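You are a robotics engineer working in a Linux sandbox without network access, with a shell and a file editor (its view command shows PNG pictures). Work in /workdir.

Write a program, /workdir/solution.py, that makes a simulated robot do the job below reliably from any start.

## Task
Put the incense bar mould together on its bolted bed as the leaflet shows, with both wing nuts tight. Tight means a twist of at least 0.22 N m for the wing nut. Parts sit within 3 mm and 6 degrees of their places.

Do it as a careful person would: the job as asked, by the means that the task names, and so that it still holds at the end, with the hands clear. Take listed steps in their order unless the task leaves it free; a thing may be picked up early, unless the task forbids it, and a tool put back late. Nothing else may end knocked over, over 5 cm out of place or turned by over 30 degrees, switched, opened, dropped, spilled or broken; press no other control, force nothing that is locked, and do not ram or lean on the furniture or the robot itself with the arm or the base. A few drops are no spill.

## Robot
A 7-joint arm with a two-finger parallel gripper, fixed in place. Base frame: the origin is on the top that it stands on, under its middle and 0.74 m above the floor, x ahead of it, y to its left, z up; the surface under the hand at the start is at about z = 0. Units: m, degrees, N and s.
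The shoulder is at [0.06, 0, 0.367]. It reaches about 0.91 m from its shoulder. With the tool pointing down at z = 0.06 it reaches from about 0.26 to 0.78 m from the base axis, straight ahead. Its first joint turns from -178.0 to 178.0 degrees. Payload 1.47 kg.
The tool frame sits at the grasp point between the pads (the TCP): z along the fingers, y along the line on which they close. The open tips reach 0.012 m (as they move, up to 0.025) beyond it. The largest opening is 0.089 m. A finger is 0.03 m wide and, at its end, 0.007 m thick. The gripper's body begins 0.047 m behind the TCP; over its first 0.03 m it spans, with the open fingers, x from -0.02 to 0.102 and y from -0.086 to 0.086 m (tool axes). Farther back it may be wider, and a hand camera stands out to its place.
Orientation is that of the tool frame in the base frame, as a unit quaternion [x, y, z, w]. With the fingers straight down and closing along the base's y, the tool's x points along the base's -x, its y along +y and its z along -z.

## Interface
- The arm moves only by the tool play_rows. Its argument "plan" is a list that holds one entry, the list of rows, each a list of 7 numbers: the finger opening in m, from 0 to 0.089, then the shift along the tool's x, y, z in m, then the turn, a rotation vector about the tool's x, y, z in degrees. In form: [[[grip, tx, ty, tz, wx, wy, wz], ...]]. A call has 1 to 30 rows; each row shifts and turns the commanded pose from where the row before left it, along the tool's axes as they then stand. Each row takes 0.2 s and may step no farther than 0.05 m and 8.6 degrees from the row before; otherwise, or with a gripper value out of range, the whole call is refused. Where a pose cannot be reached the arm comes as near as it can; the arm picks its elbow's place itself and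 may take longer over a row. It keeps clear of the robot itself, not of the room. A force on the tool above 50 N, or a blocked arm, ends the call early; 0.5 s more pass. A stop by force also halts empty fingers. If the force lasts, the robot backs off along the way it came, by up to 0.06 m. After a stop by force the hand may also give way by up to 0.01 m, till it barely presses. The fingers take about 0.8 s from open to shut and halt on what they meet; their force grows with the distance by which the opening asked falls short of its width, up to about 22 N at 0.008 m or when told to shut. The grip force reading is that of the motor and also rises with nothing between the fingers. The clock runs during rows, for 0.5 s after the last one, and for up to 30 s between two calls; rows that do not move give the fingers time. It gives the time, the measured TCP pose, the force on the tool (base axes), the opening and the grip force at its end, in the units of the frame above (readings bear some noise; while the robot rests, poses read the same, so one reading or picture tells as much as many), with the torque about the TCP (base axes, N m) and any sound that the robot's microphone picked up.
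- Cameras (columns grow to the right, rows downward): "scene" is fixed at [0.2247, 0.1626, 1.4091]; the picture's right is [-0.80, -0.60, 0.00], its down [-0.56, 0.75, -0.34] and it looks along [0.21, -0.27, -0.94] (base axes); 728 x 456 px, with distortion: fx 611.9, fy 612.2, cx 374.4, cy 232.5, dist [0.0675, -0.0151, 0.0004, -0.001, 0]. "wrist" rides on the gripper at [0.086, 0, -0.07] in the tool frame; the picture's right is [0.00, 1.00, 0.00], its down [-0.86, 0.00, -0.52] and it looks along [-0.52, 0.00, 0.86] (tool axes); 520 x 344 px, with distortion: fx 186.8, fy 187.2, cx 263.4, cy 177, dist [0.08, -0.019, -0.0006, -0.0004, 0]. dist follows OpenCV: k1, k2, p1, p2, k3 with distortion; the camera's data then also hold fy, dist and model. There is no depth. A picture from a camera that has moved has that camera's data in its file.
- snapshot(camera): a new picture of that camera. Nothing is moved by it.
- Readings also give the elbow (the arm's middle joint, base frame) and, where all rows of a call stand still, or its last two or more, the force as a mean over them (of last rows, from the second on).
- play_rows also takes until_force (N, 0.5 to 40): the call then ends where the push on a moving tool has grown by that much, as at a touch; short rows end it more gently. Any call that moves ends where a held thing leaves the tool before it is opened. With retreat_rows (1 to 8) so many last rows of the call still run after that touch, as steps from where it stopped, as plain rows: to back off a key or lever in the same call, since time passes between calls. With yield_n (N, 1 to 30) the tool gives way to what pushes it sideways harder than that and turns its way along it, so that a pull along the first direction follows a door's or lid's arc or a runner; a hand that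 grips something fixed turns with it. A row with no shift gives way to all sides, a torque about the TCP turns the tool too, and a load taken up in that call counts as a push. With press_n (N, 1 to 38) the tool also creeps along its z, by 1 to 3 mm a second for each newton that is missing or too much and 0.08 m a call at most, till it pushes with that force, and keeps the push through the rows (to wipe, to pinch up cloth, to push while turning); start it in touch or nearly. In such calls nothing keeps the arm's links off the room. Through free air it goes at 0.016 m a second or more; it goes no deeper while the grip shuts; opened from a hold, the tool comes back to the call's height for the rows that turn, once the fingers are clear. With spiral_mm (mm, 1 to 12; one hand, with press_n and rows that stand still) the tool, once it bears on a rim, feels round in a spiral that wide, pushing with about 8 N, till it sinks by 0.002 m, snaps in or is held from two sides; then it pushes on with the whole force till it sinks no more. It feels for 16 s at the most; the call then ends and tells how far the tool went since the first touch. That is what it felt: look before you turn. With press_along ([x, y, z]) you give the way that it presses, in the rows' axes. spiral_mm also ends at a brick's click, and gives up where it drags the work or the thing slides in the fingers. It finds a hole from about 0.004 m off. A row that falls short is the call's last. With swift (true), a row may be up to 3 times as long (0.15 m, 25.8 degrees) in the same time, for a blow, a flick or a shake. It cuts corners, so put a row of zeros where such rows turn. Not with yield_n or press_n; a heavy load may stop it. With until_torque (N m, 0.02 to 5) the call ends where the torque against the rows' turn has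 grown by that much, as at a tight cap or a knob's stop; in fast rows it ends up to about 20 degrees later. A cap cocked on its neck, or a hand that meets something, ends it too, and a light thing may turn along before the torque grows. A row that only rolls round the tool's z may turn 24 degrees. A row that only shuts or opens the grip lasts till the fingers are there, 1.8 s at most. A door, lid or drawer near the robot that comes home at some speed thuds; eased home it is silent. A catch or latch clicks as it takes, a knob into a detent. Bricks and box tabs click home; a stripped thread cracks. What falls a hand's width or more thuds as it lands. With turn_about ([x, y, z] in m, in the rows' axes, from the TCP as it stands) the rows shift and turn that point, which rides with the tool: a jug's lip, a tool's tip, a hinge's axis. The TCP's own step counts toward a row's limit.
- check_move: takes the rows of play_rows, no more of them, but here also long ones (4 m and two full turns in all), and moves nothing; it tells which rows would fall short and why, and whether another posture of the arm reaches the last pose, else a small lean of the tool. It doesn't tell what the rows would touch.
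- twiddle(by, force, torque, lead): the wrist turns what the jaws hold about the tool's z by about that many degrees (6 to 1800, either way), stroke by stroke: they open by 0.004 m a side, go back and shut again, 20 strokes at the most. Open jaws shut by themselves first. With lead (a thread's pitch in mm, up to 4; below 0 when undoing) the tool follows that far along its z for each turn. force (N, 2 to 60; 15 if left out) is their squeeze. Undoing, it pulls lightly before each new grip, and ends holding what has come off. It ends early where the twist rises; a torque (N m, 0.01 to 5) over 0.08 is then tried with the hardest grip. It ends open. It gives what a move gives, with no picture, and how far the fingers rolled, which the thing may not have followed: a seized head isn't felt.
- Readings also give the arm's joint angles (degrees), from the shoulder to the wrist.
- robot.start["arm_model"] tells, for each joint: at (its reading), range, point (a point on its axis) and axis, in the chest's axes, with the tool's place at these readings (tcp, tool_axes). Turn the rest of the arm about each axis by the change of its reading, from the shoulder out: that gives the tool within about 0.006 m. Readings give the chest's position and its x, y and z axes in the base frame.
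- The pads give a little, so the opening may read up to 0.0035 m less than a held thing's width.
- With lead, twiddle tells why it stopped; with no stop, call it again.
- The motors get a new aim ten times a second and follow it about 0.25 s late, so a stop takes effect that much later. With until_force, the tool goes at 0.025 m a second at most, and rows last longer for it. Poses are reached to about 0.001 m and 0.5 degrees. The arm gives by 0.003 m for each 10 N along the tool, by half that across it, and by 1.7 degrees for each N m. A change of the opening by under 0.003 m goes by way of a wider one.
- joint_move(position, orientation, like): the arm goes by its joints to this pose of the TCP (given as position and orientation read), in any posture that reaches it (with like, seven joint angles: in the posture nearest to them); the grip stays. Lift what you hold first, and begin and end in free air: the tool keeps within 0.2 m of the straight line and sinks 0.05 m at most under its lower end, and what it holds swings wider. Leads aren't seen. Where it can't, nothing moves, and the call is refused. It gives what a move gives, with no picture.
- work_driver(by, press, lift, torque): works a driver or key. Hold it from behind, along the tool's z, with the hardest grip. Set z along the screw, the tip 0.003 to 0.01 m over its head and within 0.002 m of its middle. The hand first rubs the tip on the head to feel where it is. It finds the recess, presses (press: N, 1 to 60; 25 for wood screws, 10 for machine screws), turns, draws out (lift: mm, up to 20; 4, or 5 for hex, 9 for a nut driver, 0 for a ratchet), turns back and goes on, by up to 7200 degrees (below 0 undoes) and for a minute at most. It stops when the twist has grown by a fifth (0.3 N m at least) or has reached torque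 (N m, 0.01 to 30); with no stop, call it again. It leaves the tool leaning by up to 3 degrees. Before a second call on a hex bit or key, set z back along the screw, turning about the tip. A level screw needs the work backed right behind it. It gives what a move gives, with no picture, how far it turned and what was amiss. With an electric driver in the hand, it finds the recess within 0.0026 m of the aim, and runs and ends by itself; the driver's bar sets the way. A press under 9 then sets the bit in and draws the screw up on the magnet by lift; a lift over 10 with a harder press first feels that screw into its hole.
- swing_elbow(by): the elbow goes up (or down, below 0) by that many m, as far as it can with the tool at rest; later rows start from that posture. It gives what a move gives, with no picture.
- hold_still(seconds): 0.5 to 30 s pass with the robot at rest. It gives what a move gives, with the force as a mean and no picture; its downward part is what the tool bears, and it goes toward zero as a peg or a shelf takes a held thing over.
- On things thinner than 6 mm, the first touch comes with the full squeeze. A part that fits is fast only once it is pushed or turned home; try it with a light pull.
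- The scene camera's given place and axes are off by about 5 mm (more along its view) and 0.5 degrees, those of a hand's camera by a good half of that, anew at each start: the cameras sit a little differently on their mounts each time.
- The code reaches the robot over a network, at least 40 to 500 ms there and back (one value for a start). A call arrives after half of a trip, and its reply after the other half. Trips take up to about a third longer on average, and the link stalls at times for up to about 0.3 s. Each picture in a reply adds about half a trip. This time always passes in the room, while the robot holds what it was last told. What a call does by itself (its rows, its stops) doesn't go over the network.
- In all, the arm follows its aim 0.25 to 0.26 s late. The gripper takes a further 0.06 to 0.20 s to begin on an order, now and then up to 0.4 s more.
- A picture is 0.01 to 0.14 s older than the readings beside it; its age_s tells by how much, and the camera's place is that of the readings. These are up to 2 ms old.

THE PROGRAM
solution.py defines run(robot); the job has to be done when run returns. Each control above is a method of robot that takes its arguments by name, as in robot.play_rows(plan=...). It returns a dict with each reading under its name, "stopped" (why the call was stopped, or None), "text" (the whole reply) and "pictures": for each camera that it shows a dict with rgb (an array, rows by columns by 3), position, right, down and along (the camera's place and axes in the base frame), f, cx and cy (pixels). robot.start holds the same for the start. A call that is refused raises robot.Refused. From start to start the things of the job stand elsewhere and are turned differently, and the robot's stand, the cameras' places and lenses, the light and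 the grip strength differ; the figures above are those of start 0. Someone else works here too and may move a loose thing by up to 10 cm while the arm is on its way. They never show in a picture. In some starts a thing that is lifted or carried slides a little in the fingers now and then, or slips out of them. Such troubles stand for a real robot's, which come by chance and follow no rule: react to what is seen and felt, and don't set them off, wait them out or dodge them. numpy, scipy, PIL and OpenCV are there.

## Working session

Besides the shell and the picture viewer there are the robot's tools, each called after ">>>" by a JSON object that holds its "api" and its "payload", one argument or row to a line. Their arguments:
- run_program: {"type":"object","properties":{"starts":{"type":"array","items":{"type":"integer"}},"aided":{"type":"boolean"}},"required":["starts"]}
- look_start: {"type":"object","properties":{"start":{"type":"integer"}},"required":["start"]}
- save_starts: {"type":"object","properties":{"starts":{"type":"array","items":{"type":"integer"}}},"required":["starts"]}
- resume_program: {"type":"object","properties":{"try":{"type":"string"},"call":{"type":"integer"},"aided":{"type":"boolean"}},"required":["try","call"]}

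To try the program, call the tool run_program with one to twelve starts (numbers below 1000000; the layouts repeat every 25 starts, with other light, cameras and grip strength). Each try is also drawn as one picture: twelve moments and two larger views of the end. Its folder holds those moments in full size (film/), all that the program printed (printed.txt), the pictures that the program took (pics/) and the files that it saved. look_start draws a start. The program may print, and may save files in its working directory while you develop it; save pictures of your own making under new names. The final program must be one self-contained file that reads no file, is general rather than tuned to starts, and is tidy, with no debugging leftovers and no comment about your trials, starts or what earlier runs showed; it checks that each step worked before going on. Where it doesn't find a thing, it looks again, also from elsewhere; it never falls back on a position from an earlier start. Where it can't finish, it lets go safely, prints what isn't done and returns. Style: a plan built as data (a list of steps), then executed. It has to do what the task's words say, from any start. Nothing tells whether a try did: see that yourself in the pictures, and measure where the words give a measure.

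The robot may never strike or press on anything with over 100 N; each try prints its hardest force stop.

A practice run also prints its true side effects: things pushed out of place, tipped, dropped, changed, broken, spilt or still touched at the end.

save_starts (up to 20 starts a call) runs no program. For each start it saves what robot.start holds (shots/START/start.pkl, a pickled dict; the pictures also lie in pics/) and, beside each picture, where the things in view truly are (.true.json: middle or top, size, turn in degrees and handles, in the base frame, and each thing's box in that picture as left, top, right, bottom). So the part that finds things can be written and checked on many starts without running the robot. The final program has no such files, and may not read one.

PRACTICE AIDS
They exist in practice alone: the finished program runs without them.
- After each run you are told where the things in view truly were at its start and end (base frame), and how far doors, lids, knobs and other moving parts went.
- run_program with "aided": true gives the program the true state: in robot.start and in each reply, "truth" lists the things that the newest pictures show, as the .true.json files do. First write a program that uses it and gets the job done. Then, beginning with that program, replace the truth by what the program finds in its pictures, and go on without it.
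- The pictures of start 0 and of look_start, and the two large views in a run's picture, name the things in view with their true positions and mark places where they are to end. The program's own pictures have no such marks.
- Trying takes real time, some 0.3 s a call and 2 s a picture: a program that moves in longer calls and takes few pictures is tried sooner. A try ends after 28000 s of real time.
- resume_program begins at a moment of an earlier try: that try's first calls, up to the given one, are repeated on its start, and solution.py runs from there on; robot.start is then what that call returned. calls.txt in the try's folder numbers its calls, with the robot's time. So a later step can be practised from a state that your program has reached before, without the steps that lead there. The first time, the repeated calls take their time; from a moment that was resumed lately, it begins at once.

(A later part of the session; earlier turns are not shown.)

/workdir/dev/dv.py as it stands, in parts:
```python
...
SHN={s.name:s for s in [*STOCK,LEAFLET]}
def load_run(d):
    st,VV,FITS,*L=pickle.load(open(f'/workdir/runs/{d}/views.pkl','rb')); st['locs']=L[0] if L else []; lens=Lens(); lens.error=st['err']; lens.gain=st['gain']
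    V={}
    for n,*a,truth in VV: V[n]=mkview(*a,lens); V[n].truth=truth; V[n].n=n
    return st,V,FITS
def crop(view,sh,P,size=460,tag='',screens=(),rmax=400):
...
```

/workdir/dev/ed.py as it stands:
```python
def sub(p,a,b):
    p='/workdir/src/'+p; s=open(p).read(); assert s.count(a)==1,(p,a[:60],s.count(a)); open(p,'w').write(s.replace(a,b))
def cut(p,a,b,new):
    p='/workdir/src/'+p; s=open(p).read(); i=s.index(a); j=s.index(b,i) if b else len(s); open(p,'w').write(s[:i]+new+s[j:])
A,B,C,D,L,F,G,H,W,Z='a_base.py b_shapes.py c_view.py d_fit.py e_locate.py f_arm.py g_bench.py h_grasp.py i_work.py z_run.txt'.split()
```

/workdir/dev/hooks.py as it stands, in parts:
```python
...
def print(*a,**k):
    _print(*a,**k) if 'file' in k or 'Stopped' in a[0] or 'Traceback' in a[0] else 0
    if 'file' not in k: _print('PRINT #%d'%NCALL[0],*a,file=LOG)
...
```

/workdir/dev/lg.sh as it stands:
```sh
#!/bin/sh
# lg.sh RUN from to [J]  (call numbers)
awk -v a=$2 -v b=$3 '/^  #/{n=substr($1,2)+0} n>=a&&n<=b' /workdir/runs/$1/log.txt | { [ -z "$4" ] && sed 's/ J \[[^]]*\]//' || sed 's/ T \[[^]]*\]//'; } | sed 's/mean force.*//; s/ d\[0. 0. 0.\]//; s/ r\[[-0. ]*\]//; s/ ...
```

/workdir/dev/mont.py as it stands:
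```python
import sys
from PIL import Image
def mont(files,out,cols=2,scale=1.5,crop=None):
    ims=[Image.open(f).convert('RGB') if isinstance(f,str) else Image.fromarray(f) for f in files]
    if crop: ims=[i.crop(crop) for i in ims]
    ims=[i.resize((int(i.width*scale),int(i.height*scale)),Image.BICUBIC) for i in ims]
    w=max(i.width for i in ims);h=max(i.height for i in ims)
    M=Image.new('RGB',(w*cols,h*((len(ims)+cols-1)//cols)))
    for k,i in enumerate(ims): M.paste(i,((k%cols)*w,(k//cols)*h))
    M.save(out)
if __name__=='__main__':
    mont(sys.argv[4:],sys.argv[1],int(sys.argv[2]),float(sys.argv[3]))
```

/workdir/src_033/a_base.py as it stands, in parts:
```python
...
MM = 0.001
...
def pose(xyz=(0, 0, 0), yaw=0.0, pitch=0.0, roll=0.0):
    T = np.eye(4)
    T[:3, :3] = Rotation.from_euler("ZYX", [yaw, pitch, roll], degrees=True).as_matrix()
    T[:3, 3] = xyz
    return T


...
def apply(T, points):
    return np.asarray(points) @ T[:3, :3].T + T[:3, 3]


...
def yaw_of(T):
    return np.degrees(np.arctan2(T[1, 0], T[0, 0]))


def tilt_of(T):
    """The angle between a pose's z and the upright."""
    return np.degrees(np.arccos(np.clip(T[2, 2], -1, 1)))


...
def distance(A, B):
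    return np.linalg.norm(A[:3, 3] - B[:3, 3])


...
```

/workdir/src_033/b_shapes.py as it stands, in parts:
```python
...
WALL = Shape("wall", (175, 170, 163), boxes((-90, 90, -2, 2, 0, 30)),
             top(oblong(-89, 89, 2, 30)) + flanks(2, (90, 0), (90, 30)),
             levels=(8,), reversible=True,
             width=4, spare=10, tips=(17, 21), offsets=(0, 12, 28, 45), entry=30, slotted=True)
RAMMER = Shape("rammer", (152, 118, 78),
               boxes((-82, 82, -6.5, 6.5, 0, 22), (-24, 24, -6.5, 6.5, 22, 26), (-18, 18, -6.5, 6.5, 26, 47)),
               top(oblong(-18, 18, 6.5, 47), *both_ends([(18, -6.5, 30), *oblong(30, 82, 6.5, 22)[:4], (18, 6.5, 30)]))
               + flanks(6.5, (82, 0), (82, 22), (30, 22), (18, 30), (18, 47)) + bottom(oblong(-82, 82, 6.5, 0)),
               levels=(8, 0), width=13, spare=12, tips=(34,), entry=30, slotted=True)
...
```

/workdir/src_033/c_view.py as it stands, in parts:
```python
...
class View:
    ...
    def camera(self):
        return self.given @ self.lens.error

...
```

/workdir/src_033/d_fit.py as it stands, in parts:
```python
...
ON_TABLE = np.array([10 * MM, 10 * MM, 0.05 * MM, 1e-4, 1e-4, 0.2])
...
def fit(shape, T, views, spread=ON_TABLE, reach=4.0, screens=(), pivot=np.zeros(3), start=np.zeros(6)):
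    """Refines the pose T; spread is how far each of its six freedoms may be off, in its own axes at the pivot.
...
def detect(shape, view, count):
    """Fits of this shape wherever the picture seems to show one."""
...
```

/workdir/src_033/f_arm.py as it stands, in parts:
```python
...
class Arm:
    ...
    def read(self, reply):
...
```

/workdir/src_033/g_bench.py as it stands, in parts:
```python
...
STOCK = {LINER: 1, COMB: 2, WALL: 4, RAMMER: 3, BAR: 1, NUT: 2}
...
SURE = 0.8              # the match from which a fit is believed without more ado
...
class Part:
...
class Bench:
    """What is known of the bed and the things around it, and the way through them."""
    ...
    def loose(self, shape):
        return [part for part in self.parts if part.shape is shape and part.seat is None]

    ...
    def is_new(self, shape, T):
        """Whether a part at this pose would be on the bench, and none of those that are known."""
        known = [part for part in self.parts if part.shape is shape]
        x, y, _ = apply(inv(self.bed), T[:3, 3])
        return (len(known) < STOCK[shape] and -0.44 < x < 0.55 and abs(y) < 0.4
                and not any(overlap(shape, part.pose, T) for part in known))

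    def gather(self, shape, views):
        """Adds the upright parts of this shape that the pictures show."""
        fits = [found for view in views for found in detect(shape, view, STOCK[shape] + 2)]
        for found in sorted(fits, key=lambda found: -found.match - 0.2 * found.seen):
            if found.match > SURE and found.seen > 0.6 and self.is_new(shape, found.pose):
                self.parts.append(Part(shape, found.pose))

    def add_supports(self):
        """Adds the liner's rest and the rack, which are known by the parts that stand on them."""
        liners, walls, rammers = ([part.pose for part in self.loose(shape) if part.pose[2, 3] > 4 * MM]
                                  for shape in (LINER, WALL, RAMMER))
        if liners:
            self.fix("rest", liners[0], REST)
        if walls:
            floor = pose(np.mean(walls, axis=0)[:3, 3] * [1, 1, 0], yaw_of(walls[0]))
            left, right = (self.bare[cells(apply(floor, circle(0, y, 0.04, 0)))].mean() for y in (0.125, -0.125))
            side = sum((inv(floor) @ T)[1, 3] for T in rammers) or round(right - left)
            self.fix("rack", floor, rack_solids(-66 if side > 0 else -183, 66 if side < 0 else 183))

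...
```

View /workdir/runs/034_start137/film.png

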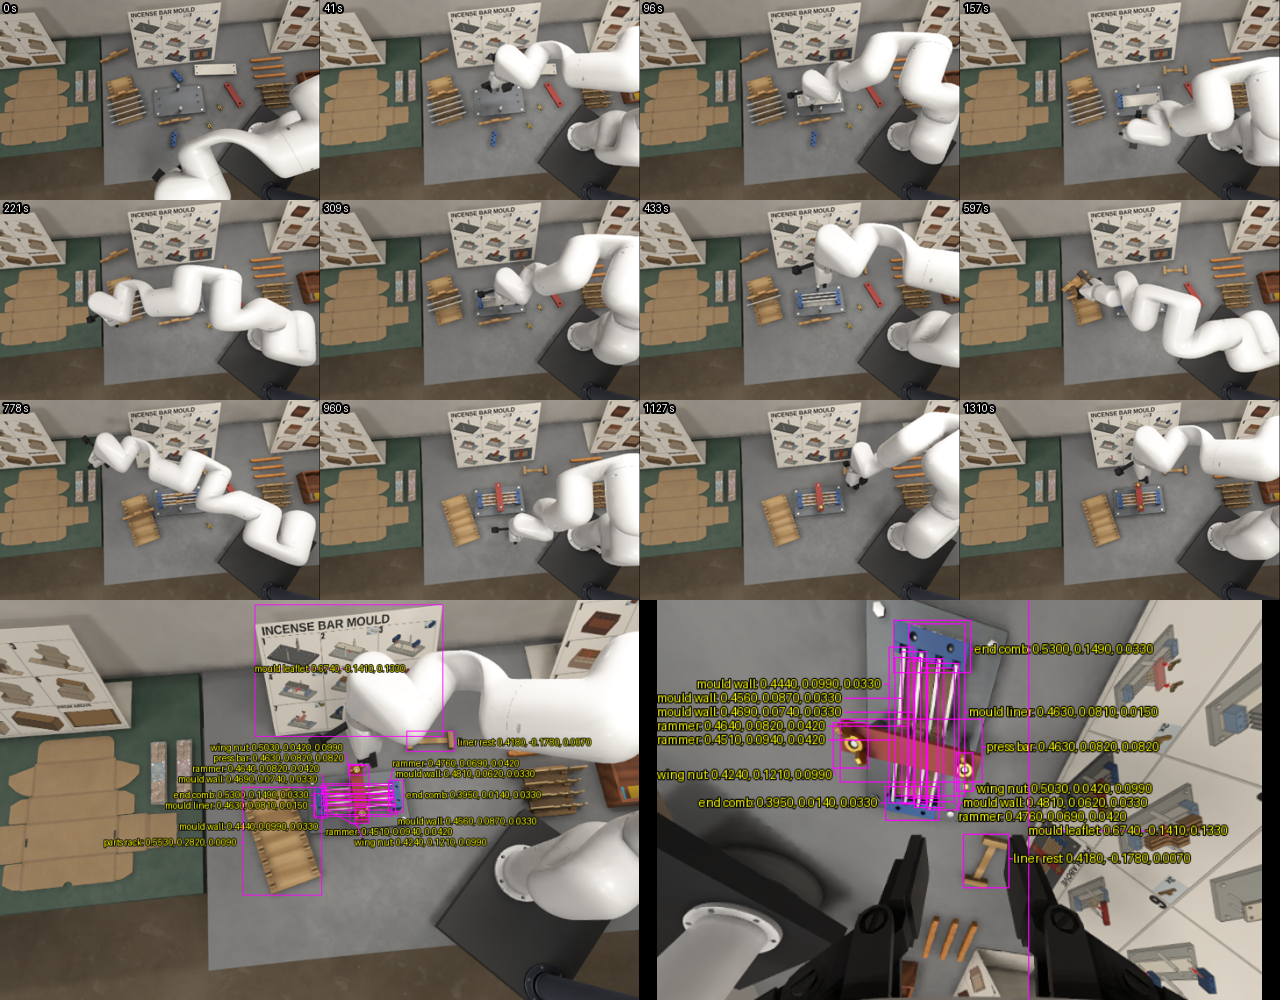

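```bash
cd /workdir; dev/lg.sh 034_start137 296 392 | grep -v strays | cut -c1-170
```

```text
 #296 t531 n2 d[ 0.1 0. -30. ] p [474.7 67.7 118.9] F [0.1, 0.2, -0.3] T [0.02, -0.03, -0.02] w0.0
 -> feels_seated True
 check_seat TRUE-belief [-1.4 0.4 -0.5] tilt 0 (belief 0.9)
PRINT #296 Done: first rammer between the walls.
choose
 drop None cpu 0.0
choose
 drop None cpu 0.0
relay
grip rammer
 at [887. 110. 8.] grasp [ 0. 24.7 52.7] [ 100.8 -100.8 41.8] w36+12 lean 45 span/roll [629. 49.]
 #297 t536 n10 d[ 0.1 0. -211.1] r[ 0. -0.1 0. ] p [474.4 68.5 332.4] F [0.8, -0.2, -0.4] T [0.03, 0.02, -0.02] w48.3
 #298 t538 join n1 p [474.2 71.5 330. ] F [0.2, -0.4, 0.4] T [-0.02, 0.02, 0.0] w48.3
 #299 t541 n14 d[ 197.7 -192.6 317.4] r[-0.1 44.9 -0. ] p [829.8 133.9 96.4] F [0.0, 1.4, -0.6] T [0.0, 0.03, -0.02] w47.9
 fit check_place rammer [300] m0.79 s0.98 moved [-0.3 -4.2 -0. ] [-0. -0. 0.1]
 fit check_place rammer [300] m0.79 s0.98 moved [ 0.7 -4.2 -0. ] [-0. -0. 0.1]
 #301 t544 n10 d[ 4.4 0.9 42.4] r[ 0. 0.1 -0. ] UF5 p [858.8 119.2 69.6] F [-0.5, 0.6, -0.2] T [0.02, 0.01, 0.01] w48.5
 fit check_place rammer [302] m0.69 s0.92 moved [ 0.1 -1.2 -0. ] [-0. 0. -0.1]
 fit check_place rammer [302] m0.73 s0.92 moved [-0.3 -1.3 -0. ] [-0. 0. -0.]
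 #303 t546 n2 d[ 1.7 -2.1 1.7] p [862.4 120.7 70.2] F [1.0, 0.8, 0.7] T [-0.01, 0.0, -0.01] w48.5
 #304 t547 n2 d[-0.7 0.4 -0.7] p [861.2 120. 69.6] F [-0.4, -0.5, -0.1] T [0.03, 0.0, 0.0] w48.5
 #305 t549 n5 d[ 0. -0. 12.6] UF5 p [868.9 116.9 62. ] F [-0.4, -0.2, 0.1] T [-0.02, 0.01, 0.0] w48.5
 #306 t550 n2 d[-0.1 -0.4 1.4] p [870. 116.5 60.1] F [0.3, 0.2, -0.6] T [-0.05, -0.01, -0.01] w48.5
 #307 t552 n2 p [869.8 116.4 60.2] F [0.1, -1.1, -0.2] T [0.02, 0.01, 0.01] w35.7 
 #308 t553 n4 d[ 12.7 -0. -12.7] UF15 p [870. 116.5 78.2] F [-0.3, -0.7, -0.2] T [0.01, 0.01, 0.0] w35.7
put_down rammer
 #309 t558 n30 d[-201.2 -266.1 -201.8] r[ 37.3 -1.6 -39.4] p [759.7 248.4 86.8] F [-0.9, 0.9, 0.0] T [-0.05, -0.04, -0.06] w0.0 stopped in row 16: the held thing left the
PRINT #309 Setback: the part has slipped in the fingers or out of them.
regroup
 #310 t559 n2 p [760.6 246.2 87.2] F [0.5, -0.4, 0.2] T [0.05, 0.0, 0.01] w0.0 
 #311 t561 n4 d[ -0. 0. -40.] UF15 p [733.7 247.2 116.6] F [0.4, 0.2, 0.5] T [-0.02, -0.01, -0.01] w0.0
 #312 t564 n12 d[-166.8 104.8 -299.5] r[ 0.5 -43.2 -0. ] p [453.2 147.9 329.9] F [0.4, 0.8, -0.2] T [-0.02, 0.02, 0.01] w0.0
 #313 t568 join n1 p [437.4 184.8 329.8] F [0.4, 0.2, 0.4] T [0.03, 0.03, 0.0] w0.0
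 #314 t571 n10 d[-97.9 274.1 99.3] r[ 0.1 -23. -0.3] p [702.9 316.6 248.7] F [0.3, -0.6, 1.1] T [-0.03, 0.02, -0.02] w0.0
 #316 t576 n22 d[-90.6 -22. 64.2] r[ -6.9 23.4 125.1] p [684.1 210.2 176.8] F [1.5, -0.9, 0.4] T [0.01, -0.01, -0.03] w0.0
 #318 t582 n22 d[ 91.2 -15. -60.1] r[ -6.8 -23.4 125.5] p [763.9 143.1 249.1] F [0.0, -0.2, -0.1] T [-0.03, 0.02, -0.01] w0.0
recover rammer [783. 246. 34.] [315, 317, 319] True m0.97 cpu 5 [ 331. -145. 19.] up [ 0.1 -1. -0. ] TRUE-belief [-0. -1.8 -0.7] tilt 94 (belief 91.7)
choose
 drop None cpu 0.0
relay
grip rammer
 at [800. 214. 19.] grasp [ 0. -26.1 45.6] [-100.8 100.8 41.8] w36+12 lean 47 span/roll [538. 36.]
 #320 t591 n10 d[ 94.6 274.8 -103.2] r[ 0.2 22.9 0. ] p [472.2 85.2 329.1] F [1.0, 0.7, 0.8] T [-0.02, -0.02, 0.01] w62.5
 #321 t594 join n1 p [459.3 129.5 329.8] F [0.7, 0.9, 0.5] T [0.03, 0.04, -0.03] w62.5
 #322 t597 n12 d[129.8 -92.3 315.8] r[ 7.5 46.2 0.2] p [709. 211. 79.2] F [-0.1, 0.1, 0.7] T [0.0, -0.01, 0.04] w62.5
 fit check_place rammer [315, 317, 319, 323] m0.96 s1.00 moved [ 0.1 -0.1 0.1] [-0.1 -0.1 -0.2]
 fit check_place rammer [323] m0.94 s1.00 moved [ 0.1 -0.3 0.2] [ 0.1 -0.1 -0.2]
 #324 t600 n9 d[ 4.2 -0.9 39.6] r[ 0.6 0.6 -0.1] UF5 p [742.3 212.1 55.7] F [0.0, 0.9, 0.1] T [-0.01, 0.02, -0.01] w62.5
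 fit check_place rammer [315, 317, 319, 323, 325] m0.95 s1.00 moved [-0.1 -0. -0.1] [-0.2 -0. -0. ]
 fit check_place rammer [325] m0.92 s1.00 moved [-0.1 -0.4 0.2] [ 0.3 -0.1 -0.2]
 #326 t602 n2 d[-0.7 0.1 -0.7] r[ 0.5 -0.5 -0. ] p [741. 211.8 56.2] F [-0.6, 0.2, 0.2] T [-0.02, -0.02, 0.02] w62.5
 #327 t604 n6 d[-0. 0. 17.1] UF5 p [753.4 213.9 45.7] F [-0.3, 0.6, -0.5] T [0.01, 0.0, -0.01] w62.5
 #328 t605 n2 d[-1.3 1.2 1.3] p [753.3 212.1 43.4] F [0.7, 0.3, -0.4] T [0.03, -0.03, 0.0] w62.5
 #329 t606 n2 p [753.3 212.2 43.5] F [0.4, 0.4, 0.6] T [0.01, -0.01, 0.0] w35.9 
 #330 t608 n4 d[ 13. -2.3 -12.2] UF15 p [753.2 212.6 62.2] F [-0.5, -0.2, -1.3] T [0.0, 0.01, 0.02] w35.9
put_down rammer
 #331 t616 n30 d[-294.7 -49.3 -91.1] r[ -2.1 -72.9 -6.5] p [403. 251.9 94.9] F [-0.5, 0.5, -0.1] T [-0.02, -0.02, 0.01] w35.9
 #332 t619 n11 d[-61.3 14.5 68.9] r[ -5.9 -20.2 -1.3] p [312.3 226.1 72.3] F [0.4, 0.1, -0.2] T [0.02, 0.0, -0.02] w35.9
 #333 t623 n14 d[19.5 0.1 19.3] UF4 p [311.9 225.8 46.5] F [0.1, -0.4, 1.0] T [-0.05, 0.0, 0.0] w35.9 stopped in row 14: TOUCH
let_go rammer
 #334 t624 n2 p [311.9 225.8 46.4] F [0.3, 0.2, -0.3] T [-0.02, -0.04, 0.03] w39.3 
 #335 t625 n2 p [311.9 225.8 46.4] F [-0.1, 0.3, 0.5] T [-0.01, 0.0, 0.02] w49.4 
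 #336 t628 n7 d[ 0. -0. -60.] p [353.6 233.3 88.6] F [-0.2, 0.1, 0.7] T [0.0, -0.01, 0.01] w49.4
 -> relay True
 #337 t630 n9 d[ -66.4 -21.8 -228.9] r[-0.2 45.2 0. ] p [388.8 260.7 331.3] F [0.4, 0.7, 0.6] T [0.0, -0.03, 0.02] w49.4
 #338 t633 join n1 p [359. 295.3 329.4] F [0.4, -0.7, -0.8] T [0.0, -0.02, 0.01] w49.4
 #339 t635 n6 d[ -16. -101.4 115.1] r[ 0. -3. 0.] p [285. 224.1 215.8] F [-0.5, 0.2, 0.3] T [-0.02, -0.01, -0.02] w49.4
 #341 t639 n14 d[-36.1 -30.3 17.6] r[-5.5 10.5 80.2] p [251.9 185.8 193. ] F [1.2, -0.7, 0.8] T [-0.01, -0.01, 0.02] w49.4
 #343 t643 n14 d[ 38.3 -28.3 -16. ] r[ -5.3 -10.8 80.4] p [287.2 219.9 213.7] F [0.1, -0.5, -0.4] T [-0.01, 0.02, 0.02] w49.4
recover rammer [286. 222. 1.] [340, 342, 344] True m0.97 cpu 6 [-23. 222. -0.] up [ 0. -0. 1.] snap TRUE-belief [-0.5 -0.4 0.5] tilt 0 (belief 0.0)
choose
 drop 0.0 cpu 0.2
grip rammer
 at [290. 222. -0.] grasp [ 0. 0. 59.5] [180. 0. 0.] w13+12 lean 0 span/roll [251. -56.]
 #345 t651 n6 d[ 14.8 -101.5 -117. ] r[0.1 2.9 0. ] p [362.9 291.7 332.1] F [0.7, -0.1, 0.9] T [-0.01, 0.03, 0.04] w25.6
 #346 t654 join n1 p [361.8 292.6 329.7] F [0.0, 0.1, 0.2] T [-0.02, 0.0, 0.0] w25.6
 #347 t656 n8 d[-56.1 -83.7 212.3] r[-0. 0.2 0.2] p [288.9 222.6 119.1] F [-0.2, 0.2, 0.0] T [0.03, -0.03, -0.01] w25.6
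 fit check_place rammer [348] m0.99 s0.86 moved [0.2 0.1 0. ] [ 0. 0. -0.2]
 fit check_place rammer [348] m0.99 s0.86 moved [0.2 0.1 0. ] [ 0. 0. -0.2]
 #349 t660 n10 d[-1.1 0.8 41.7] r[-0. -0.3 -0.3] UF5 p [290.3 220.7 76.4] F [-0.1, 0.6, -0.1] T [0.0, 0.01, 0.0] w25.6
 fit check_place rammer [350] m0.81 s0.83 moved [-0.3 -0.1 0. ] [0. 0. 0.1]
 fit check_place rammer [350] m0.81 s0.83 moved [-0.3 -0.1 0. ] [0. 0. 0.1]
 #351 t661 n2 d[ 1.2 -0.8 -0. ] p [289.8 221.7 76.5] F [0.7, 0.6, -0.4] T [-0.01, -0.02, -0.01] w25.6
 #352 t663 n6 d[ 0. -0. 17.] UF5 p [289.4 221.9 58.8] F [-0.1, -0.2, -0.6] T [-0.01, -0.02, -0.02] w25.6
 #353 t665 n2 p [289.3 221.9 58.9] F [0.1, -0.3, -0.1] T [0.01, 0.08, 0.01] w12.2 
 #354 t666 n4 d[ -0.1 -0. -18. ] UF15 p [288.9 221.6 77. ] F [-0.2, -0.3, -1.0] T [-0.05, -0.02, -0.01] w12.2
insert rammer
 #355 t672 n25 d[-76.5 193.2 -45.9] r[ 0.1 0. 55.3] p [450.7 96. 121.6] F [0.2, -0.6, -0.5] T [0.02, 0.0, 0.01] w12.2
 fit check_hold rammer [356] m0.64 s0.76 moved [-0.3 0.2 -0.6] [-0. 0.4 -0.3]
 check_hold TRUE-belief [ 0.3 -1. 0.1] tilt 0 (belief 0.6)
enter rammer
 #357 t674 n2 d[-4.4 1.2 4.3] r[-0.2 5.6 -0. ] p [449.1 91.9 118.3] F [-0.3, -0.2, -1.3] T [-0.02, -0.02, -0.01] w12.2
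 fit check_hold rammer [358] m0.74 s0.71 moved [-0.1 -0.2 -0.2] [-0. 0.5 -0.1]
 check_hold TRUE-belief [-0.5 -0.1 -0.1] tilt 5 (belief 5.0)
 #359 t677 n2 d[-0.1 -1.4 1. ] p [448.3 93. 118.3] F [-0.7, -0.3, -0.7] T [0.03, 0.01, 0.03] w12.2
 #360 t680 n11 d[-0.9 0. 10.1] UF3 p [447.2 92.5 108.3] F [0.1, 0.9, -0.6] T [-0.06, -0.01, 0.04] w12.2
 #361 t681 n4 d[-3.4 0.9 -0.4] r[0.1 0. 0.3] UF5 p [445.6 90. 108. ] F [-0.3, 0.0, -0.8] T [-0.02, 0.02, 0.01] w12.2
 #362 t684 n11 d[5.2 0.2 6.8] r[ 0.2 -5.1 -0.2] {'until_torque': 0.15} p [449.1 93.3 102.7] F [-0.5, 0.3, -1.1] T [0.0, 0.02, -0.03] w12.2
 -> enter True
lower rammer
 #363 t686 n5 d[-0.1 -0. 9. ] UF5 p [450.1 93.6 92.6] F [0.5, 0.5, -0.9] T [-0.01, 0.03, 0.0] w12.2
 #364 t688 n5 d[-0.1 -0. 9. ] UF5 p [449.7 93.4 84.4] F [0.6, -0.6, -0.1] T [-0.01, 0.01, 0.01] w12.2
 #365 t689 n4 d[-0. -0. 7.2] UF5 p [450. 93.9 77.8] F [-0.5, -0.8, 0.7] T [0.02, 0.0, 0.02] w12.2
 -> lower True
let_go rammer
 #366 t691 n2 p [449.9 93.9 77.9] F [-0.4, 0.0, 0.0] T [-0.03, 0.02, 0.02] w24.7 
check_seat rammer
 #367 t692 n3 d[ 0.2 0. -25. ] p [449.6 93.9 102.3] F [0.1, -0.3, 0.2] T [0.0, -0.01, 0.01] w24.5
 #369 t694 n6 d[ 0.3 -0. -50. ] p [450.4 92.6 152.1] F [-0.8, 0.3, 0.1] T [-0.02, 0.0, -0.02] w24.5
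 fit check_seat rammer [368, 370] m0.63 s0.87 moved [-0.8 0.2 -0.5] [ 0.7 0.7 -0.1]
feels_seated rammer
 #371 t696 n5 d[ 0.8 -0.9 26.9] r[-0. -0.4 0. ] p [449.6 93.9 125.4] F [-0.7, -0.3, 0.2] T [-0.02, -0.02, -0.02] w0.0 
 #372 t700 n12 d[-0. 0.1 45. ] UF4 p [450.2 95.6 89.4] F [-0.3, 0.5, 1.7] T [-0.02, -0.04, 0.0] w0.0 stopped in row 12: TOUCH
 #373 t701 n2 d[ 0. -0.1 -30. ] p [450.4 95.5 118.2] F [-0.1, -0.3, 0.0] T [0.05, 0.02, 0.0] w0.0
 -> feels_seated True
 check_seat TRUE-belief [ 0.5 -1. 0.8] tilt 0 (belief 1.0)
PRINT #373 Done: second rammer between the walls.
choose
 drop None cpu 0.0
choose
 drop None cpu 0.0
relay
grip rammer
 at [894. 107. 0.] grasp [ 0. 21.9 49.9] [ 100.8 -100.8 41.8] w36+12 lean 45 span/roll [640. 48.]
 #374 t704 n10 d[ 15.5 9.3 -211.8] p [469.4 100.2 332. ] F [-0.3, 0.2, 0.1] T [-0.01, -0.04, 0.01] w48.5
 #375 t706 join n1 p [474.3 69.5 329.8] F [0.4, -0.2, -0.3] T [-0.01, -0.01, 0.02] w48.5
 #376 t710 n14 d[ 200.7 -194.4 326.7] r[-0.2 44.9 0. ] p [835.8 130.1 88.6] F [0.5, -0.1, 0.1] T [0.0, 0.02, 0.0] w48.3
 fit check_place rammer [377] m0.00 s0.98 moved [-1.1 0.1 -0. ] [0. 0. 1.7]
 fit check_place rammer [377] m0.00 s0.98 moved [-0. -1.4 0. ] [ 0. -0. -0.5]
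PRINT #377 Setback: the rammer is not where it was.
regroup
 #378 t713 n4 d[ -0. -0. -40.] UF15 p [810. 140.1 117.3] F [0.8, 0.7, -0.4] T [-0.01, 0.06, -0.02] w48.5
 #379 t716 n13 d[-169.7 187.9 -304. ] r[ 0. -44.8 0. ] p [471.6 76.5 329.7] F [0.4, 0.0, -0.6] T [0.02, -0.04, 0.01] w48.5
 #380 t719 join n1 p [476.7 54.1 329.5] F [-0.1, 0.8, 0.4] T [0.0, 0.01, -0.02] w48.5
 #381 t722 n14 d[ 76. 414.4 112.9] r[-0.1 -3.2 -0.1] p [764.1 92.7 249.7] F [0.7, 0.3, 0.3] T [-0.02, -0.02, 0.0] w47.8 out of reach, : row 10 (row 10: the arm is stretch
 #382 t723 n6 d[ 22.8 129. 34.2] r[ 0. -0.9 -0.1] p [763.8 92.8 249.6] F [0.7, -0.4, -0.6] T [0.01, -0.01, -0.01] w48.5 out of reach, : row 1 (row 1: the arm is stretched
 #384 t728 n16 d[-0.9 7.9 77.6] r[-17.7 24.1 80.4] p [790.7 91.1 175.9] F [0.0, 0.4, 0.3] T [-0.02, -0.01, 0.02] w48.5
 #386 t731 n17 d[ 79.9 -62.1 -7.2] r[-17.1 -24.5 81. ] p [841.3 96.8 195.3] F [0.4, 0.5, 0.3] T [0.01, 0.01, 0.02] w48.5 out of reach, : row 9 (row 9: the arm is stretche
 #387 t732 n7 d[ 28.6 -46.7 -10.7] r[-13.7 -9.5 39.5] p [841. 97.2 195.3] F [-0.3, -1.0, 0.6] T [-0.01, -0.02, 0.01] w48.5 out of reach, : row 1 (row 1: the arm is stretc
recover rammer [894. 107. 0.] [383, 385, 388] False m0.31 cpu 4
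 #389 t739 n13 d[-259.7 222.3 -187.3] r[-11.4 -10.9 0. ] p [475.8 51.9 331.8] F [0.2, 0.7, -0.2] T [-0.02, 0.0, -0.02] w48.5
 #390 t743 join n1 p [478. 40.2 329.9] F [-0.1, 1.0, -0.4] T [0.02, 0.0, -0.01] w48.5
 #391 t746 n15 d[ 63.4 412.3 187.8] r[ 0. -2.8 -0.1] p [776.4 69.9 190.1] F [0.3, 0.0, 0.0] T [0.0, 0.01, 0.01] w48.0 out of reach, : row 11 (row 11: the arm is stretched
 #392 t747 n6 d[ 16.8 115.7 49. ] r[ 0. -1.2 -0.1] p [776.6 70.3 189.3] F [0.5, 0.4, 0.4] T [-0.02, -0.02, 0.02] w48.0 out of reach, : row 1 (row 1: the arm is stretched;
```

```bash
cd /workdir; cat > /tmp/q.py <<'EOF'
import pickle,sys,numpy as np
from PIL import Image
st,V,F,L=pickle.load(open('/workdir/runs/034_start137/views.pkl','rb'))
last=None
for v in V:
    for t in v[7] or []:
        if t['name']=='parts rack':
            c=tuple(np.round(t['centre'],3))
            if c!=last: print(v[0],c)
            last=c
ims=[v[1] for v in V if v[0] in (319,325,344)]+[v[1] for v in V[1:4]]
Image.fromarray(np.vstack([np.hstack(ims[:3]),np.hstack(ims[3:])])).save('/tmp/m.png')
EOF
python /tmp/q.py; ls dev
```

```text
14 (np.float64(0.686), np.float64(0.256), np.float64(0.009))
340 (np.float64(0.553), np.float64(0.282), np.float64(0.009))
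arm2.py
cam0.py
dd.py
doubt.py
dv.py
e1.py
e2.py
e3.py
e4.py
ed.py
flip.py
force.py
hooks.py
kin.py
lg.sh
lib0.py
mkres.py
mont.py
nutstress.py
par.sh
pp.py
probe.py
refit.py
res.py
sh.py
short.py
sm.py
t1.py
t10.py
t11.py
t12.py
t13.py
t14.py
t15.py
t16.py
t17.py
t18.py
t2.py
t20.py
t21.py
t22.py
t23.py
t24.py
t25.py
t26.py
t27.py
t28.py
t29.py
t3.py
t30.py
t31.py
t32.py
t33.py
t34.py
t35.py
t36.py
t37.py
t38.py
t4.py
t40.py
t41.py
t42.py
t43.py
t5.py
t6.py
t7.py
t8.py
t9.py
tail1.py
tail_drop.py
tail_nut.py
tail_post.py
tail_survey.py
```

View /tmp/m.png

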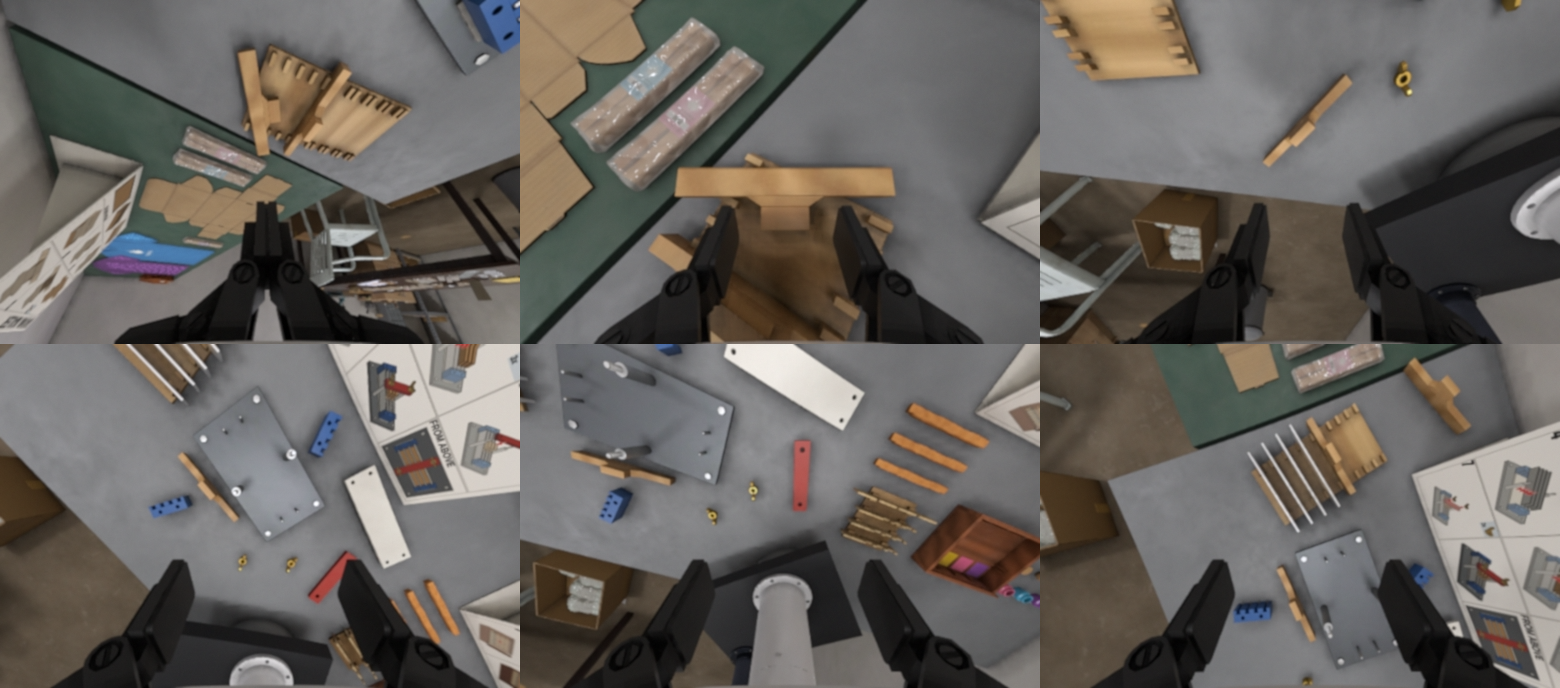

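```bash
cd /workdir; cat dev/dv.py | head -40; ls runs/*/views.pkl | wc -l; ls runs/*/views.pkl | sed 's/runs.//; s/.views.pkl//' | paste -sd' '
```

```text
import sys,pickle,glob,json,numpy as np
sys.path.insert(0,'/workdir/dev')
import glob as _g
exec(''.join(open(f).read() for f in sorted(_g.glob('/workdir/src/[a-y]_*.py'))))
from mont import mont
np.set_printoptions(precision=4,suppress=True,linewidth=170)
def mkview(raw,given,focus,centre,dist,opening,lens):
    return View(dict(rgb=raw,f=focus[0],fy=focus[1],cx=centre[0],cy=centre[1],dist=dist,position=given[:3,3],right=given[:3,0],down=given[:3,1],along=given[:3,2]),lens,opening)
def load_survey(p):
    V,bed,err,truth=pickle.load(open(p,'rb'))[:4]; lens=Lens(); lens.error=err
    return [(v[0],mkview(*v[1:],lens)) for v in V],bed,lens,truth
def load_log(p):
    lens=Lens(); lens.error=motion(np.r_[np.array([-0.193,-1.400,-0.716])*MM,np.radians([0.347,0.051,-0.074])])
    L=pickle.load(open(p,'rb')); out=[]
    for o in L:
        if 'wrist' in o['pictures']: out.append(View(o['pictures']['wrist'],lens,o['pose']['width'] if 'pose' in o and isinstance(o['pose'],dict) else .089))
    return out,L
def canvas(view,k=3,gam=.75):
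    return cv2.resize((255*(np.clip(view.rgb,0,255)/255)**gam).astype(np.uint8),None,fx=k,fy=k,interpolation=cv2.INTER_CUBIC)
def dots(im,px,k=3,c=(255,0,0),r=1):
    for u in np.reshape(px,(-1,2)):
        if abs(u).max()<900: cv2.circle(im,tuple(np.round(((u+.5)*k-.5)*16).astype(int)),int(r*16),c,-1,cv2.LINE_AA,4)
SHN={s.name:s for s in [*STOCK,LEAFLET]}
def load_run(d):
    st,VV,FITS,*L=pickle.load(open(f'/workdir/runs/{d}/views.pkl','rb')); st['locs']=L[0] if L else []; lens=Lens(); lens.error=st['err']; lens.gain=st['gain']
    V={}
    for n,*a,truth in VV: V[n]=mkview(*a,lens); V[n].truth=truth; V[n].n=n
    return st,V,FITS
def crop(view,sh,P,size=460,tag='',screens=(),rmax=400):
    shown=in_sight(view,sh,P,screens); px=view.project(apply(P,sh.rim))
    if shown.sum()<3: c=np.array([260,172]); r=260
    else: c=(px[shown].min(0)+px[shown].max(0))/2; r=min(rmax,max(np.ptp(px[shown],axis=0).max()/2+12,25))
    k=size/2/r; M=np.array([[k,0,size/2-k*c[0]],[0,k,size/2-k*c[1]]])
    im=cv2.warpAffine((255*(np.clip(view.rgb,0,255)/255)**.8).astype(np.uint8),M,(size,size),flags=cv2.INTER_CUBIC)
    if shown.sum()>=3:
        e,n,cl=find_edges(view,sh,P,shown,1.5); ok=(cl>.5)&(abs(((e-px[shown])*n).sum(1))<.9)
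        for u,o in zip(px[shown],ok): cv2.circle(im,tuple(np.round((M@[*u,1])*16).astype(int)),14,(0,255,0) if o else (255,0,0),-1,cv2.LINE_AA,4)
    cv2.putText(im,tag,(4,16),0,.55,(255,255,0),1); return im
def show(d,ns,out='/tmp/m.png',cols=4,size=440):
    st,V,FITS=load_run(d); ims=[]
31
010_start5 012_start5 013_start2 013_start5 014_start10 014_start3 014_start4 014_start6 014_start7 014_start8 014_start9 016_start15 016_start17 016_start22 016_start24 017_start5 025_start40 026_start12 028_start108 031_start108 032_start108 033_start108 033_start110 034_start130 034_start131 034_start132 034_start134 034_start136 034_start137 034_start139 034_start140
```

```bash
cd /workdir/dev; cat > t50.py <<'EOF'
from dv import *
class A: pass
TN={'liner':'mould liner','wall':'mould wall'}
for d in sys.argv[1:]:
    st,V,F=load_run(d); ns=sorted(V); a=A(); b=Bench(a); b.bed=st['bed']
    if len(ns)<8 or not V[ns[1]].truth: continue
    views=[V[n] for n in ns[1:4]]; out=[]
    truth={(t['name'],tuple(np.round(t['centre'],2))):t for v in views for t in v.truth}
    for sh in STOCK:
        b.gather(sh,views); ts=[t for t in truth.values() if t['name']==TN.get(sh.name,sh.name)]
        got=b.loose(sh)
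        if len(got)<STOCK[sh]: out.append('%s %d/%d(in view %d)'%(sh.name,len(got),STOCK[sh],len(ts)))
        for p in got:
            c=apply(p.pose,[0,0,sh.size[2]/2]); e=min([t['centre']-c for t in ts] or [c],key=np.linalg.norm)*1000
            if np.linalg.norm(e)>3.5: out.append('%s err %s'%(sh.name,np.round(e)))
    print(d,out)
EOF
(python t50.py 013_start2 014_start10 014_start3 014_start4 014_start6 014_start7 014_start8 014_start9 016_start15 016_start17 016_start22 016_start24 > /tmp/a.txt &  python t50.py 025_start40 026_start12 033_start108 033_start110 034_start130 034_start131 034_start132 034_start134 034_start136 034_start137 034_start139 034_start140 > /tmp/b.txt; wait; cat /tmp/a.txt /tmp/b.txt)
```

```text
013_start2 []
014_start10 []
014_start3 []
014_start4 []
014_start6 ['wall 1/4(in view 4)', 'rammer 2/3(in view 3)', 'rammer err [ 1. -6.  8.]', 'rammer err [ 0. -6.  8.]']
014_start7 []
014_start8 ['rammer err [-1.  3.  8.]']
014_start9 []
016_start15 []
016_start17 []
016_start22 []
016_start24 ['wall 3/4(in view 4)', 'rammer 1/3(in view 3)']
025_start40 ['liner 0/1(in view 1)', 'end comb 0/2(in view 2)', 'wall err [ 3.  0. 10.]', 'wall err [19. -1. 10.]', 'wall err [ 1. -2. 10.]', 'wall err [ 2.  2. 10.]', 'rammer 1/3(in view 3)', 'rammer err [12. 18. 10.]']
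026_start12 ['rammer err [ 5. -3. -7.]']
033_start108 []
033_start110 []
034_start130 []
034_start131 ['wall 0/4(in view 4)', 'rammer 2/3(in view 3)', 'rammer err [-0. -6.  8.]', 'rammer err [-0. -5.  8.]']
034_start132 ['rammer err [-0.  2.  8.]']
034_start134 []
034_start136 []
034_start137 ['rammer err [ 7. -4. -7.]']
034_start139 []
034_start140 []
```

```bash
cd /workdir/dev; cat > t51.py <<'EOF'
from dv import *
st,V,F=load_run('034_start131'); ns=sorted(V); ims=[]
v=V[ns[3]]
for f in detect(WALL,v,6): print('wall',f.match,f.seen,f.pose[:3,3]); ims.append(crop(v,WALL,f.pose,344))
for f in detect(RAMMER,v,5): print('ram',f.match,f.seen,f.pose[:3,3])
from PIL import Image
a=np.hstack([V[n].raw.astype(np.uint8) for n in (ns[1],ns[3])]+ims[:1])
Image.fromarray(a).save('/tmp/m.png')
EOF
python t51.py; ../dev/lg.sh 034_start131 88 112 | cut -c1-150 | head -50
```

```text
wall 0.5370166203857116 1.0 [ 0.4788 -0.2032  0.008 ]
ram 0.6089453409487693 0.923469387755102 [ 0.4053 -0.0943  0.008 ]
ram 0.5545323718842713 0.923469387755102 [ 0.4501 -0.0938  0.008 ]
ram 0.6879497569147248 0.923469387755102 [ 0.3603 -0.0997  0.008 ]
ram 0.5442912598430202 0.923469387755102 [ 0.4525 -0.1023 -0.    ]
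ram 0.668059818945798 0.923469387755102 [ 0.4067 -0.1034 -0.    ]
ram 0.7221113378782615 0.923469387755102 [ 0.3607 -0.1039 -0.    ]
 #88 t186 n6 d[ -0.3 0.1 -50. ] p [269.6 480.8 132.3] F [0.3, -0.2, 0.0] T [-0.01, -0.01, -0.04] w37.5
 fit check_seat end comb [87, 89] m0.86 s1.00 moved [-0.6 -0.5 -0.8] [-0.4 -0. 0.1]
 check_seat TRUE-belief [1.3 0.8 1.9] tilt 0 (belief 0.4)
PRINT #89 Done: first end comb, teeth inwards.
choose
 drop None cpu 0.0
choose
 drop 0.0 cpu 0.0
grip end comb
 at [399. 335. -0.] grasp [ 0. 0. 38.4] [180. 0. 0.] w24+14 lean 0 span/roll [408. 56.]
 #90 t189 n8 d[ 41.9 -95.8 -198. ] r[ 0. 0.3 -0. ] p [226.2 385. 329.6] F [0.2, 0.6, -1.4] T [0.0, -0.01, 0.01] w37.5
 #91 t194 join n1 p [358.8 295.5 330.1] F [-0.1, -0.7, 0.1] T [0.02, 0.01, 0.04] w37.5
 #92 t196 n8 d[ 30.3 -45.9 229.8] r[-0. -0.1 -0.1] p [396.2 337.1 99.3] F [-0.6, -0.3, 0.6] T [-0.01, 0.03, 0.03] w37.5
 fit check_place end comb [93] m0.85 s1.00 moved [ 0.9 -0.4 -0. ] [-0. -0. -0.2]
 fit check_place end comb [93] m0.84 s1.00 moved [-0.1 -0.4 -0. ] [-0. -0. -0.2]
 #94 t199 n9 d[ 3.2 2.7 38.2] r[ 0. -0.1 0.2] UF5 p [400.6 333.1 62.4] F [0.3, 0.9, -0.7] T [0.04, 0.0, 0.0] w37.5
 fit check_place end comb [95] m0.78 s1.00 moved [ 0.2 -0.2 -0. ] [-0. -0. -0.]
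 fit check_place end comb [95] m0.78 s1.00 moved [ 0.2 -0.2 -0. ] [-0. -0. -0.]
 #96 t201 n2 d[-2.2 -0.6 2. ] p [397.8 333.9 59.9] F [0.8, 0.3, -0.7] T [0.0, 0.03, 0.04] w37.5
 #97 t203 n2 d[ 1. -0.2 0. ] p [398.8 333.1 60.1] F [-0.6, -0.2, -0.2] T [-0.02, -0.03, 0.0] w37.5
 #98 t204 n2 d[-0.2 -1. 0. ] p [398.6 334.4 59.9] F [0.6, -0.6, -0.1] T [-0.02, -0.05, 0.0] w37.5
 #99 t205 n2 d[0.2 1. 0. ] p [398.6 333.1 60.1] F [-0.1, -1.0, 0.7] T [0.01, -0.05, 0.02] w37.5
 #100 t208 n8 d[ 0. 0. 21.7] UF5 p [399.5 334.1 39.1] F [-0.1, -0.4, 0.6] T [0.01, -0.01, -0.05] w37.5
 #101 t209 n2 d[-1. 0.2 0. ] p [397.9 333.8 37.9] F [-0.4, 0.2, 0.6] T [0.0, -0.01, -0.02] w37.5
 #102 t210 n2 d[ 1. -0.2 0. ] p [398.4 333. 38. ] F [0.0, -0.3, -0.2] T [0.0, -0.02, 0.04] w37.5
 #103 t212 n2 d[-0.2 -1. 0. ] p [398.4 333. 38.1] F [0.0, 0.2, 0.1] T [-0.01, -0.02, 0.01] w37.5
 #104 t213 n2 d[-0.2 -1. 0. ] p [398. 336.1 38. ] F [-0.2, -0.6, 0.8] T [-0.01, 0.02, -0.02] w37.5
 #105 t215 n2 p [398.1 336. 38. ] F [0.0, 0.9, 0.1] T [0.0, -0.06, 0.01] w24.1 
 #106 t216 n4 d[ 0. -0. -18.] UF15 p [398.7 334.6 56.2] F [0.1, -0.3, -1.2] T [-0.02, -0.01, 0.01] w24.1
insert end comb
 #107 t220 n13 d[-124.6 58.3 -37.4] r[ 0. 0.1 -11.2] p [268.5 290.7 94.9] F [-0.1, -1.0, -2.6] T [0.01, -0.01, -0.01] w24.1
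 fit check_hold end comb [108] m0.60 s1.00 moved [-1.1 -0.2 -1.5] [ 0. -0.4 -0.2]
 check_hold TRUE-belief [-0.7 -0. 1.8] tilt 0 (belief 0.5)
enter end comb
 #109 t223 n3 d[ 1.3 0.6 12.7] r[-0.1 -0.4 -0.6] p [268.4 290.5 80.9] F [0.4, 0.3, -1.4] T [0.01, -0.03, 0.01] w24.1
 fit check_hold end comb [110] m0.58 s1.00 moved [-1. -0.3 -1.4] [ 0. -0.4 -0.1]
 check_hold TRUE-belief [-0.7 -0.4 1.7] tilt 1 (belief 0.4)
 #111 t225 n2 d[ 2. 0. -1.] p [270.8 291.3 82.4] F [-0.4, 0.5, -1.5] T [-0.02, 0.02, 0.0] w24.1
 #112 t227 n2 d[-0. 1. 0.] p [271.1 289.6 82.7] F [-0.2, -0.6, -1.1] T [-0.01, 0.02, -0.04] w24.1
```

View /tmp/m.png

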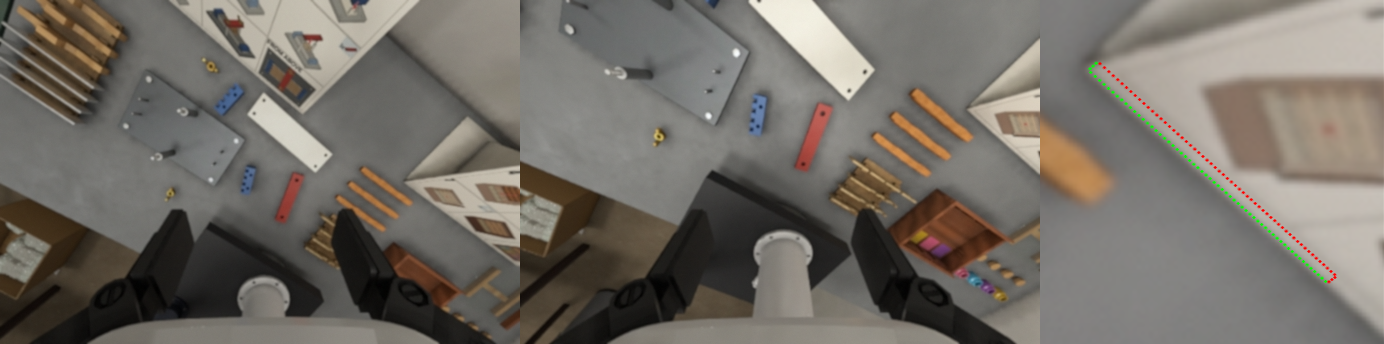

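```bash
cd /workdir/dev; python - <<'EOF'
s=open('t50.py').read()
s=s.replace("views=[V[n] for n in ns[1:4]]; out=[]","k=[i for i,n in enumerate(ns) if V[n].camera[2,3]<.3][0]; views=[V[n] for n in ns[k-3:k]]; close=[V[n] for n in ns[k:k+4]]; out=[]")
open('t50.py','w').write(s)
EOF
cat > r50.sh <<'EOF'
(python t50.py 013_start2 014_start10 014_start3 014_start4 014_start6 014_start7 014_start8 014_start9 016_start15 016_start17 016_start22 016_start24 > /tmp/a.txt 2>&1 &  python t50.py 025_start40 026_start12 033_start108 033_start110 034_start130 034_start131 034_start132 034_start134 034_start136 034_start137 034_start139 034_start140 > /tmp/b.txt 2>&1; wait; cat /tmp/a.txt /tmp/b.txt | grep -v '\[\]$')
EOF
time sh r50.sh
cat > /tmp/e.py <<'EOF'
exec(open('/workdir/dev/ed.py').read())
cut(G,'    def gather(self, shape, views):','    def add_supports(','''    def gather(self, shape, views):
        """Adds the upright parts of this shape that a picture shows. All pictures together tell at which height."""
        fits = [found for view in views for found in detect(shape, view, STOCK[shape] + 2)]
        sure = [(found.match + 0.2 * found.seen + 2 * fit(shape, found.pose, views, reach=2).match, found.pose)
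                for found in fits if found.match > SURE and found.seen > 0.6]
        for _, T in sorted(sure, key=lambda pair: -pair[0]):
            if self.is_new(shape, T) and all(distance(part.pose, T) > 0.02 for part in self.loose(shape)):
                self.parts.append(Part(shape, T))

''')
EOF
python /tmp/e.py; echo; time sh r50.sh
```

```text
014_start8 ['rammer err [-1.  3.  8.]']
025_start40 ['liner 0/1(in view 0)', 'end comb 0/2(in view 0)', 'wall 0/4(in view 0)', 'rammer 0/3(in view 0)', 'press bar 0/1(in view 0)', 'wing nut 0/2(in view 0)']
026_start12 ['rammer err [ 5. -3. -7.]']
034_start131 ['rammer err [-4. -2.  8.]']
034_start132 ['rammer err [-0.  2.  8.]']
034_start137 ['rammer err [ 7. -4. -7.]']

025_start40 ['liner 0/1(in view 0)', 'end comb 0/2(in view 0)', 'wall 0/4(in view 0)', 'rammer 0/3(in view 0)', 'press bar 0/1(in view 0)', 'wing nut 0/2(in view 0)']
034_start132 ['rammer err [-0.  2.  8.]']
real	2m14.646s
user	4m19.486s
sys	0m2.081s

real	2m19.194s
user	4m26.091s
sys	0m1.550s
```

```bash
cd /workdir/dev; cat > t52.py <<'EOF'
from dv import *
for d in sys.argv[1:]:
    st,V,F=load_run(d); seen=set(); out=[]
    for who,name,ns,T,P,m,s in F:
        if who=='check_place' and name in('rammer','liner') and len(ns)==1 and ns[0] not in seen and tilt_of(T)<.1 and V[ns[0]].truth:
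            seen.add(ns[0]); sh=SHN[name]; v=V[ns[0]]
            ts=[t for t in v.truth if name in t['name'] and 'rest' not in t['name']]
            if not ts: continue
            t=min(ts,key=lambda t:np.linalg.norm(t['centre']-T[:3,3])); z=(t['centre'][2]-sh.size[2]/2)*1000
            ms={l:fit(sh,pose((*T[:2,3],l*MM),yaw_of(T)),[v],ON_TABLE,5).match for l in sh.levels}
            r=min(ms,key=lambda l:abs(l-z)); w=max(ms,key=lambda l:abs(l-z))
            out.append('%s%.2f/%.2f%s%s'%(name[0],ms[r],ms[w],'*' if abs(T[2,3]*1000-r)>2 else '','!!' if ms[w]>ms[r] else ''))
    print(d,*out)
EOF
python t52.py 014_start8 014_start6 016_start24 026_start12 033_start108 033_start110 034_start130 034_start131 034_start132 034_start134 034_start136 034_start137 034_start139 034_start140
```

```text
014_start8 l1.00/0.23 l0.98/0.18
014_start6 l0.99/0.28 l0.97/0.15
016_start24 l1.00/0.28 l0.98/0.16 r0.94/0.73 r0.69/0.63
026_start12
033_start108 l1.00/0.18 l0.99/0.25 r0.90/0.69 r0.73/0.58 r0.92/0.72 r0.72/0.60 r0.88/0.67 r0.73/0.55
033_start110 l0.87/0.24 l0.82/0.13 r0.93/0.71 r0.81/0.65 r0.88/0.72 r0.72/0.64 r0.84/0.66 r0.62/0.53
034_start130 l1.00/0.17 l0.97/0.14 r0.94/0.73 r0.85/0.67 r0.95/0.74 r0.84/0.65 r0.90/0.73 r0.84/0.62
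034_start131 l0.93/0.25 l0.96/0.17 r0.91/0.75* r0.73/0.62* r0.92/0.75 r0.74/0.61 r0.96/0.70 r0.81/0.64 r0.85/0.70 r0.73/0.62
034_start132 l0.97/0.23 l0.91/0.12 r0.97/0.74 r0.77/0.61 r0.88/0.66* r0.63/0.52* r0.91/0.70 r0.75/0.64
034_start134 l1.00/0.26 l0.97/0.09 r0.93/0.73 r0.77/0.60 r0.97/0.72 r0.86/0.68 r0.89/0.69 r0.72/0.62
034_start136 l1.00/0.19 l0.97/0.13 r0.96/0.69 r0.98/0.65 r0.95/0.70 r0.95/0.68 r0.91/0.69 r0.80/0.57
034_start137 l1.00/0.18 l0.99/0.26 r0.97/0.72 r0.85/0.63 r0.34/0.79*!! r0.99/0.70* r0.99/0.72 r0.81/0.62 r0.01/0.00*
034_start139 l1.00/0.19 l0.98/0.08 r0.99/0.70 r0.84/0.65 r0.96/0.76 r0.74/0.65 r0.94/0.83 r0.82/0.65
034_start140 l1.00/0.25 l0.98/0.17 r0.87/0.65 r0.75/0.59 r0.88/0.71 r0.72/0.61 r0.90/0.71 r0.81/0.60
```

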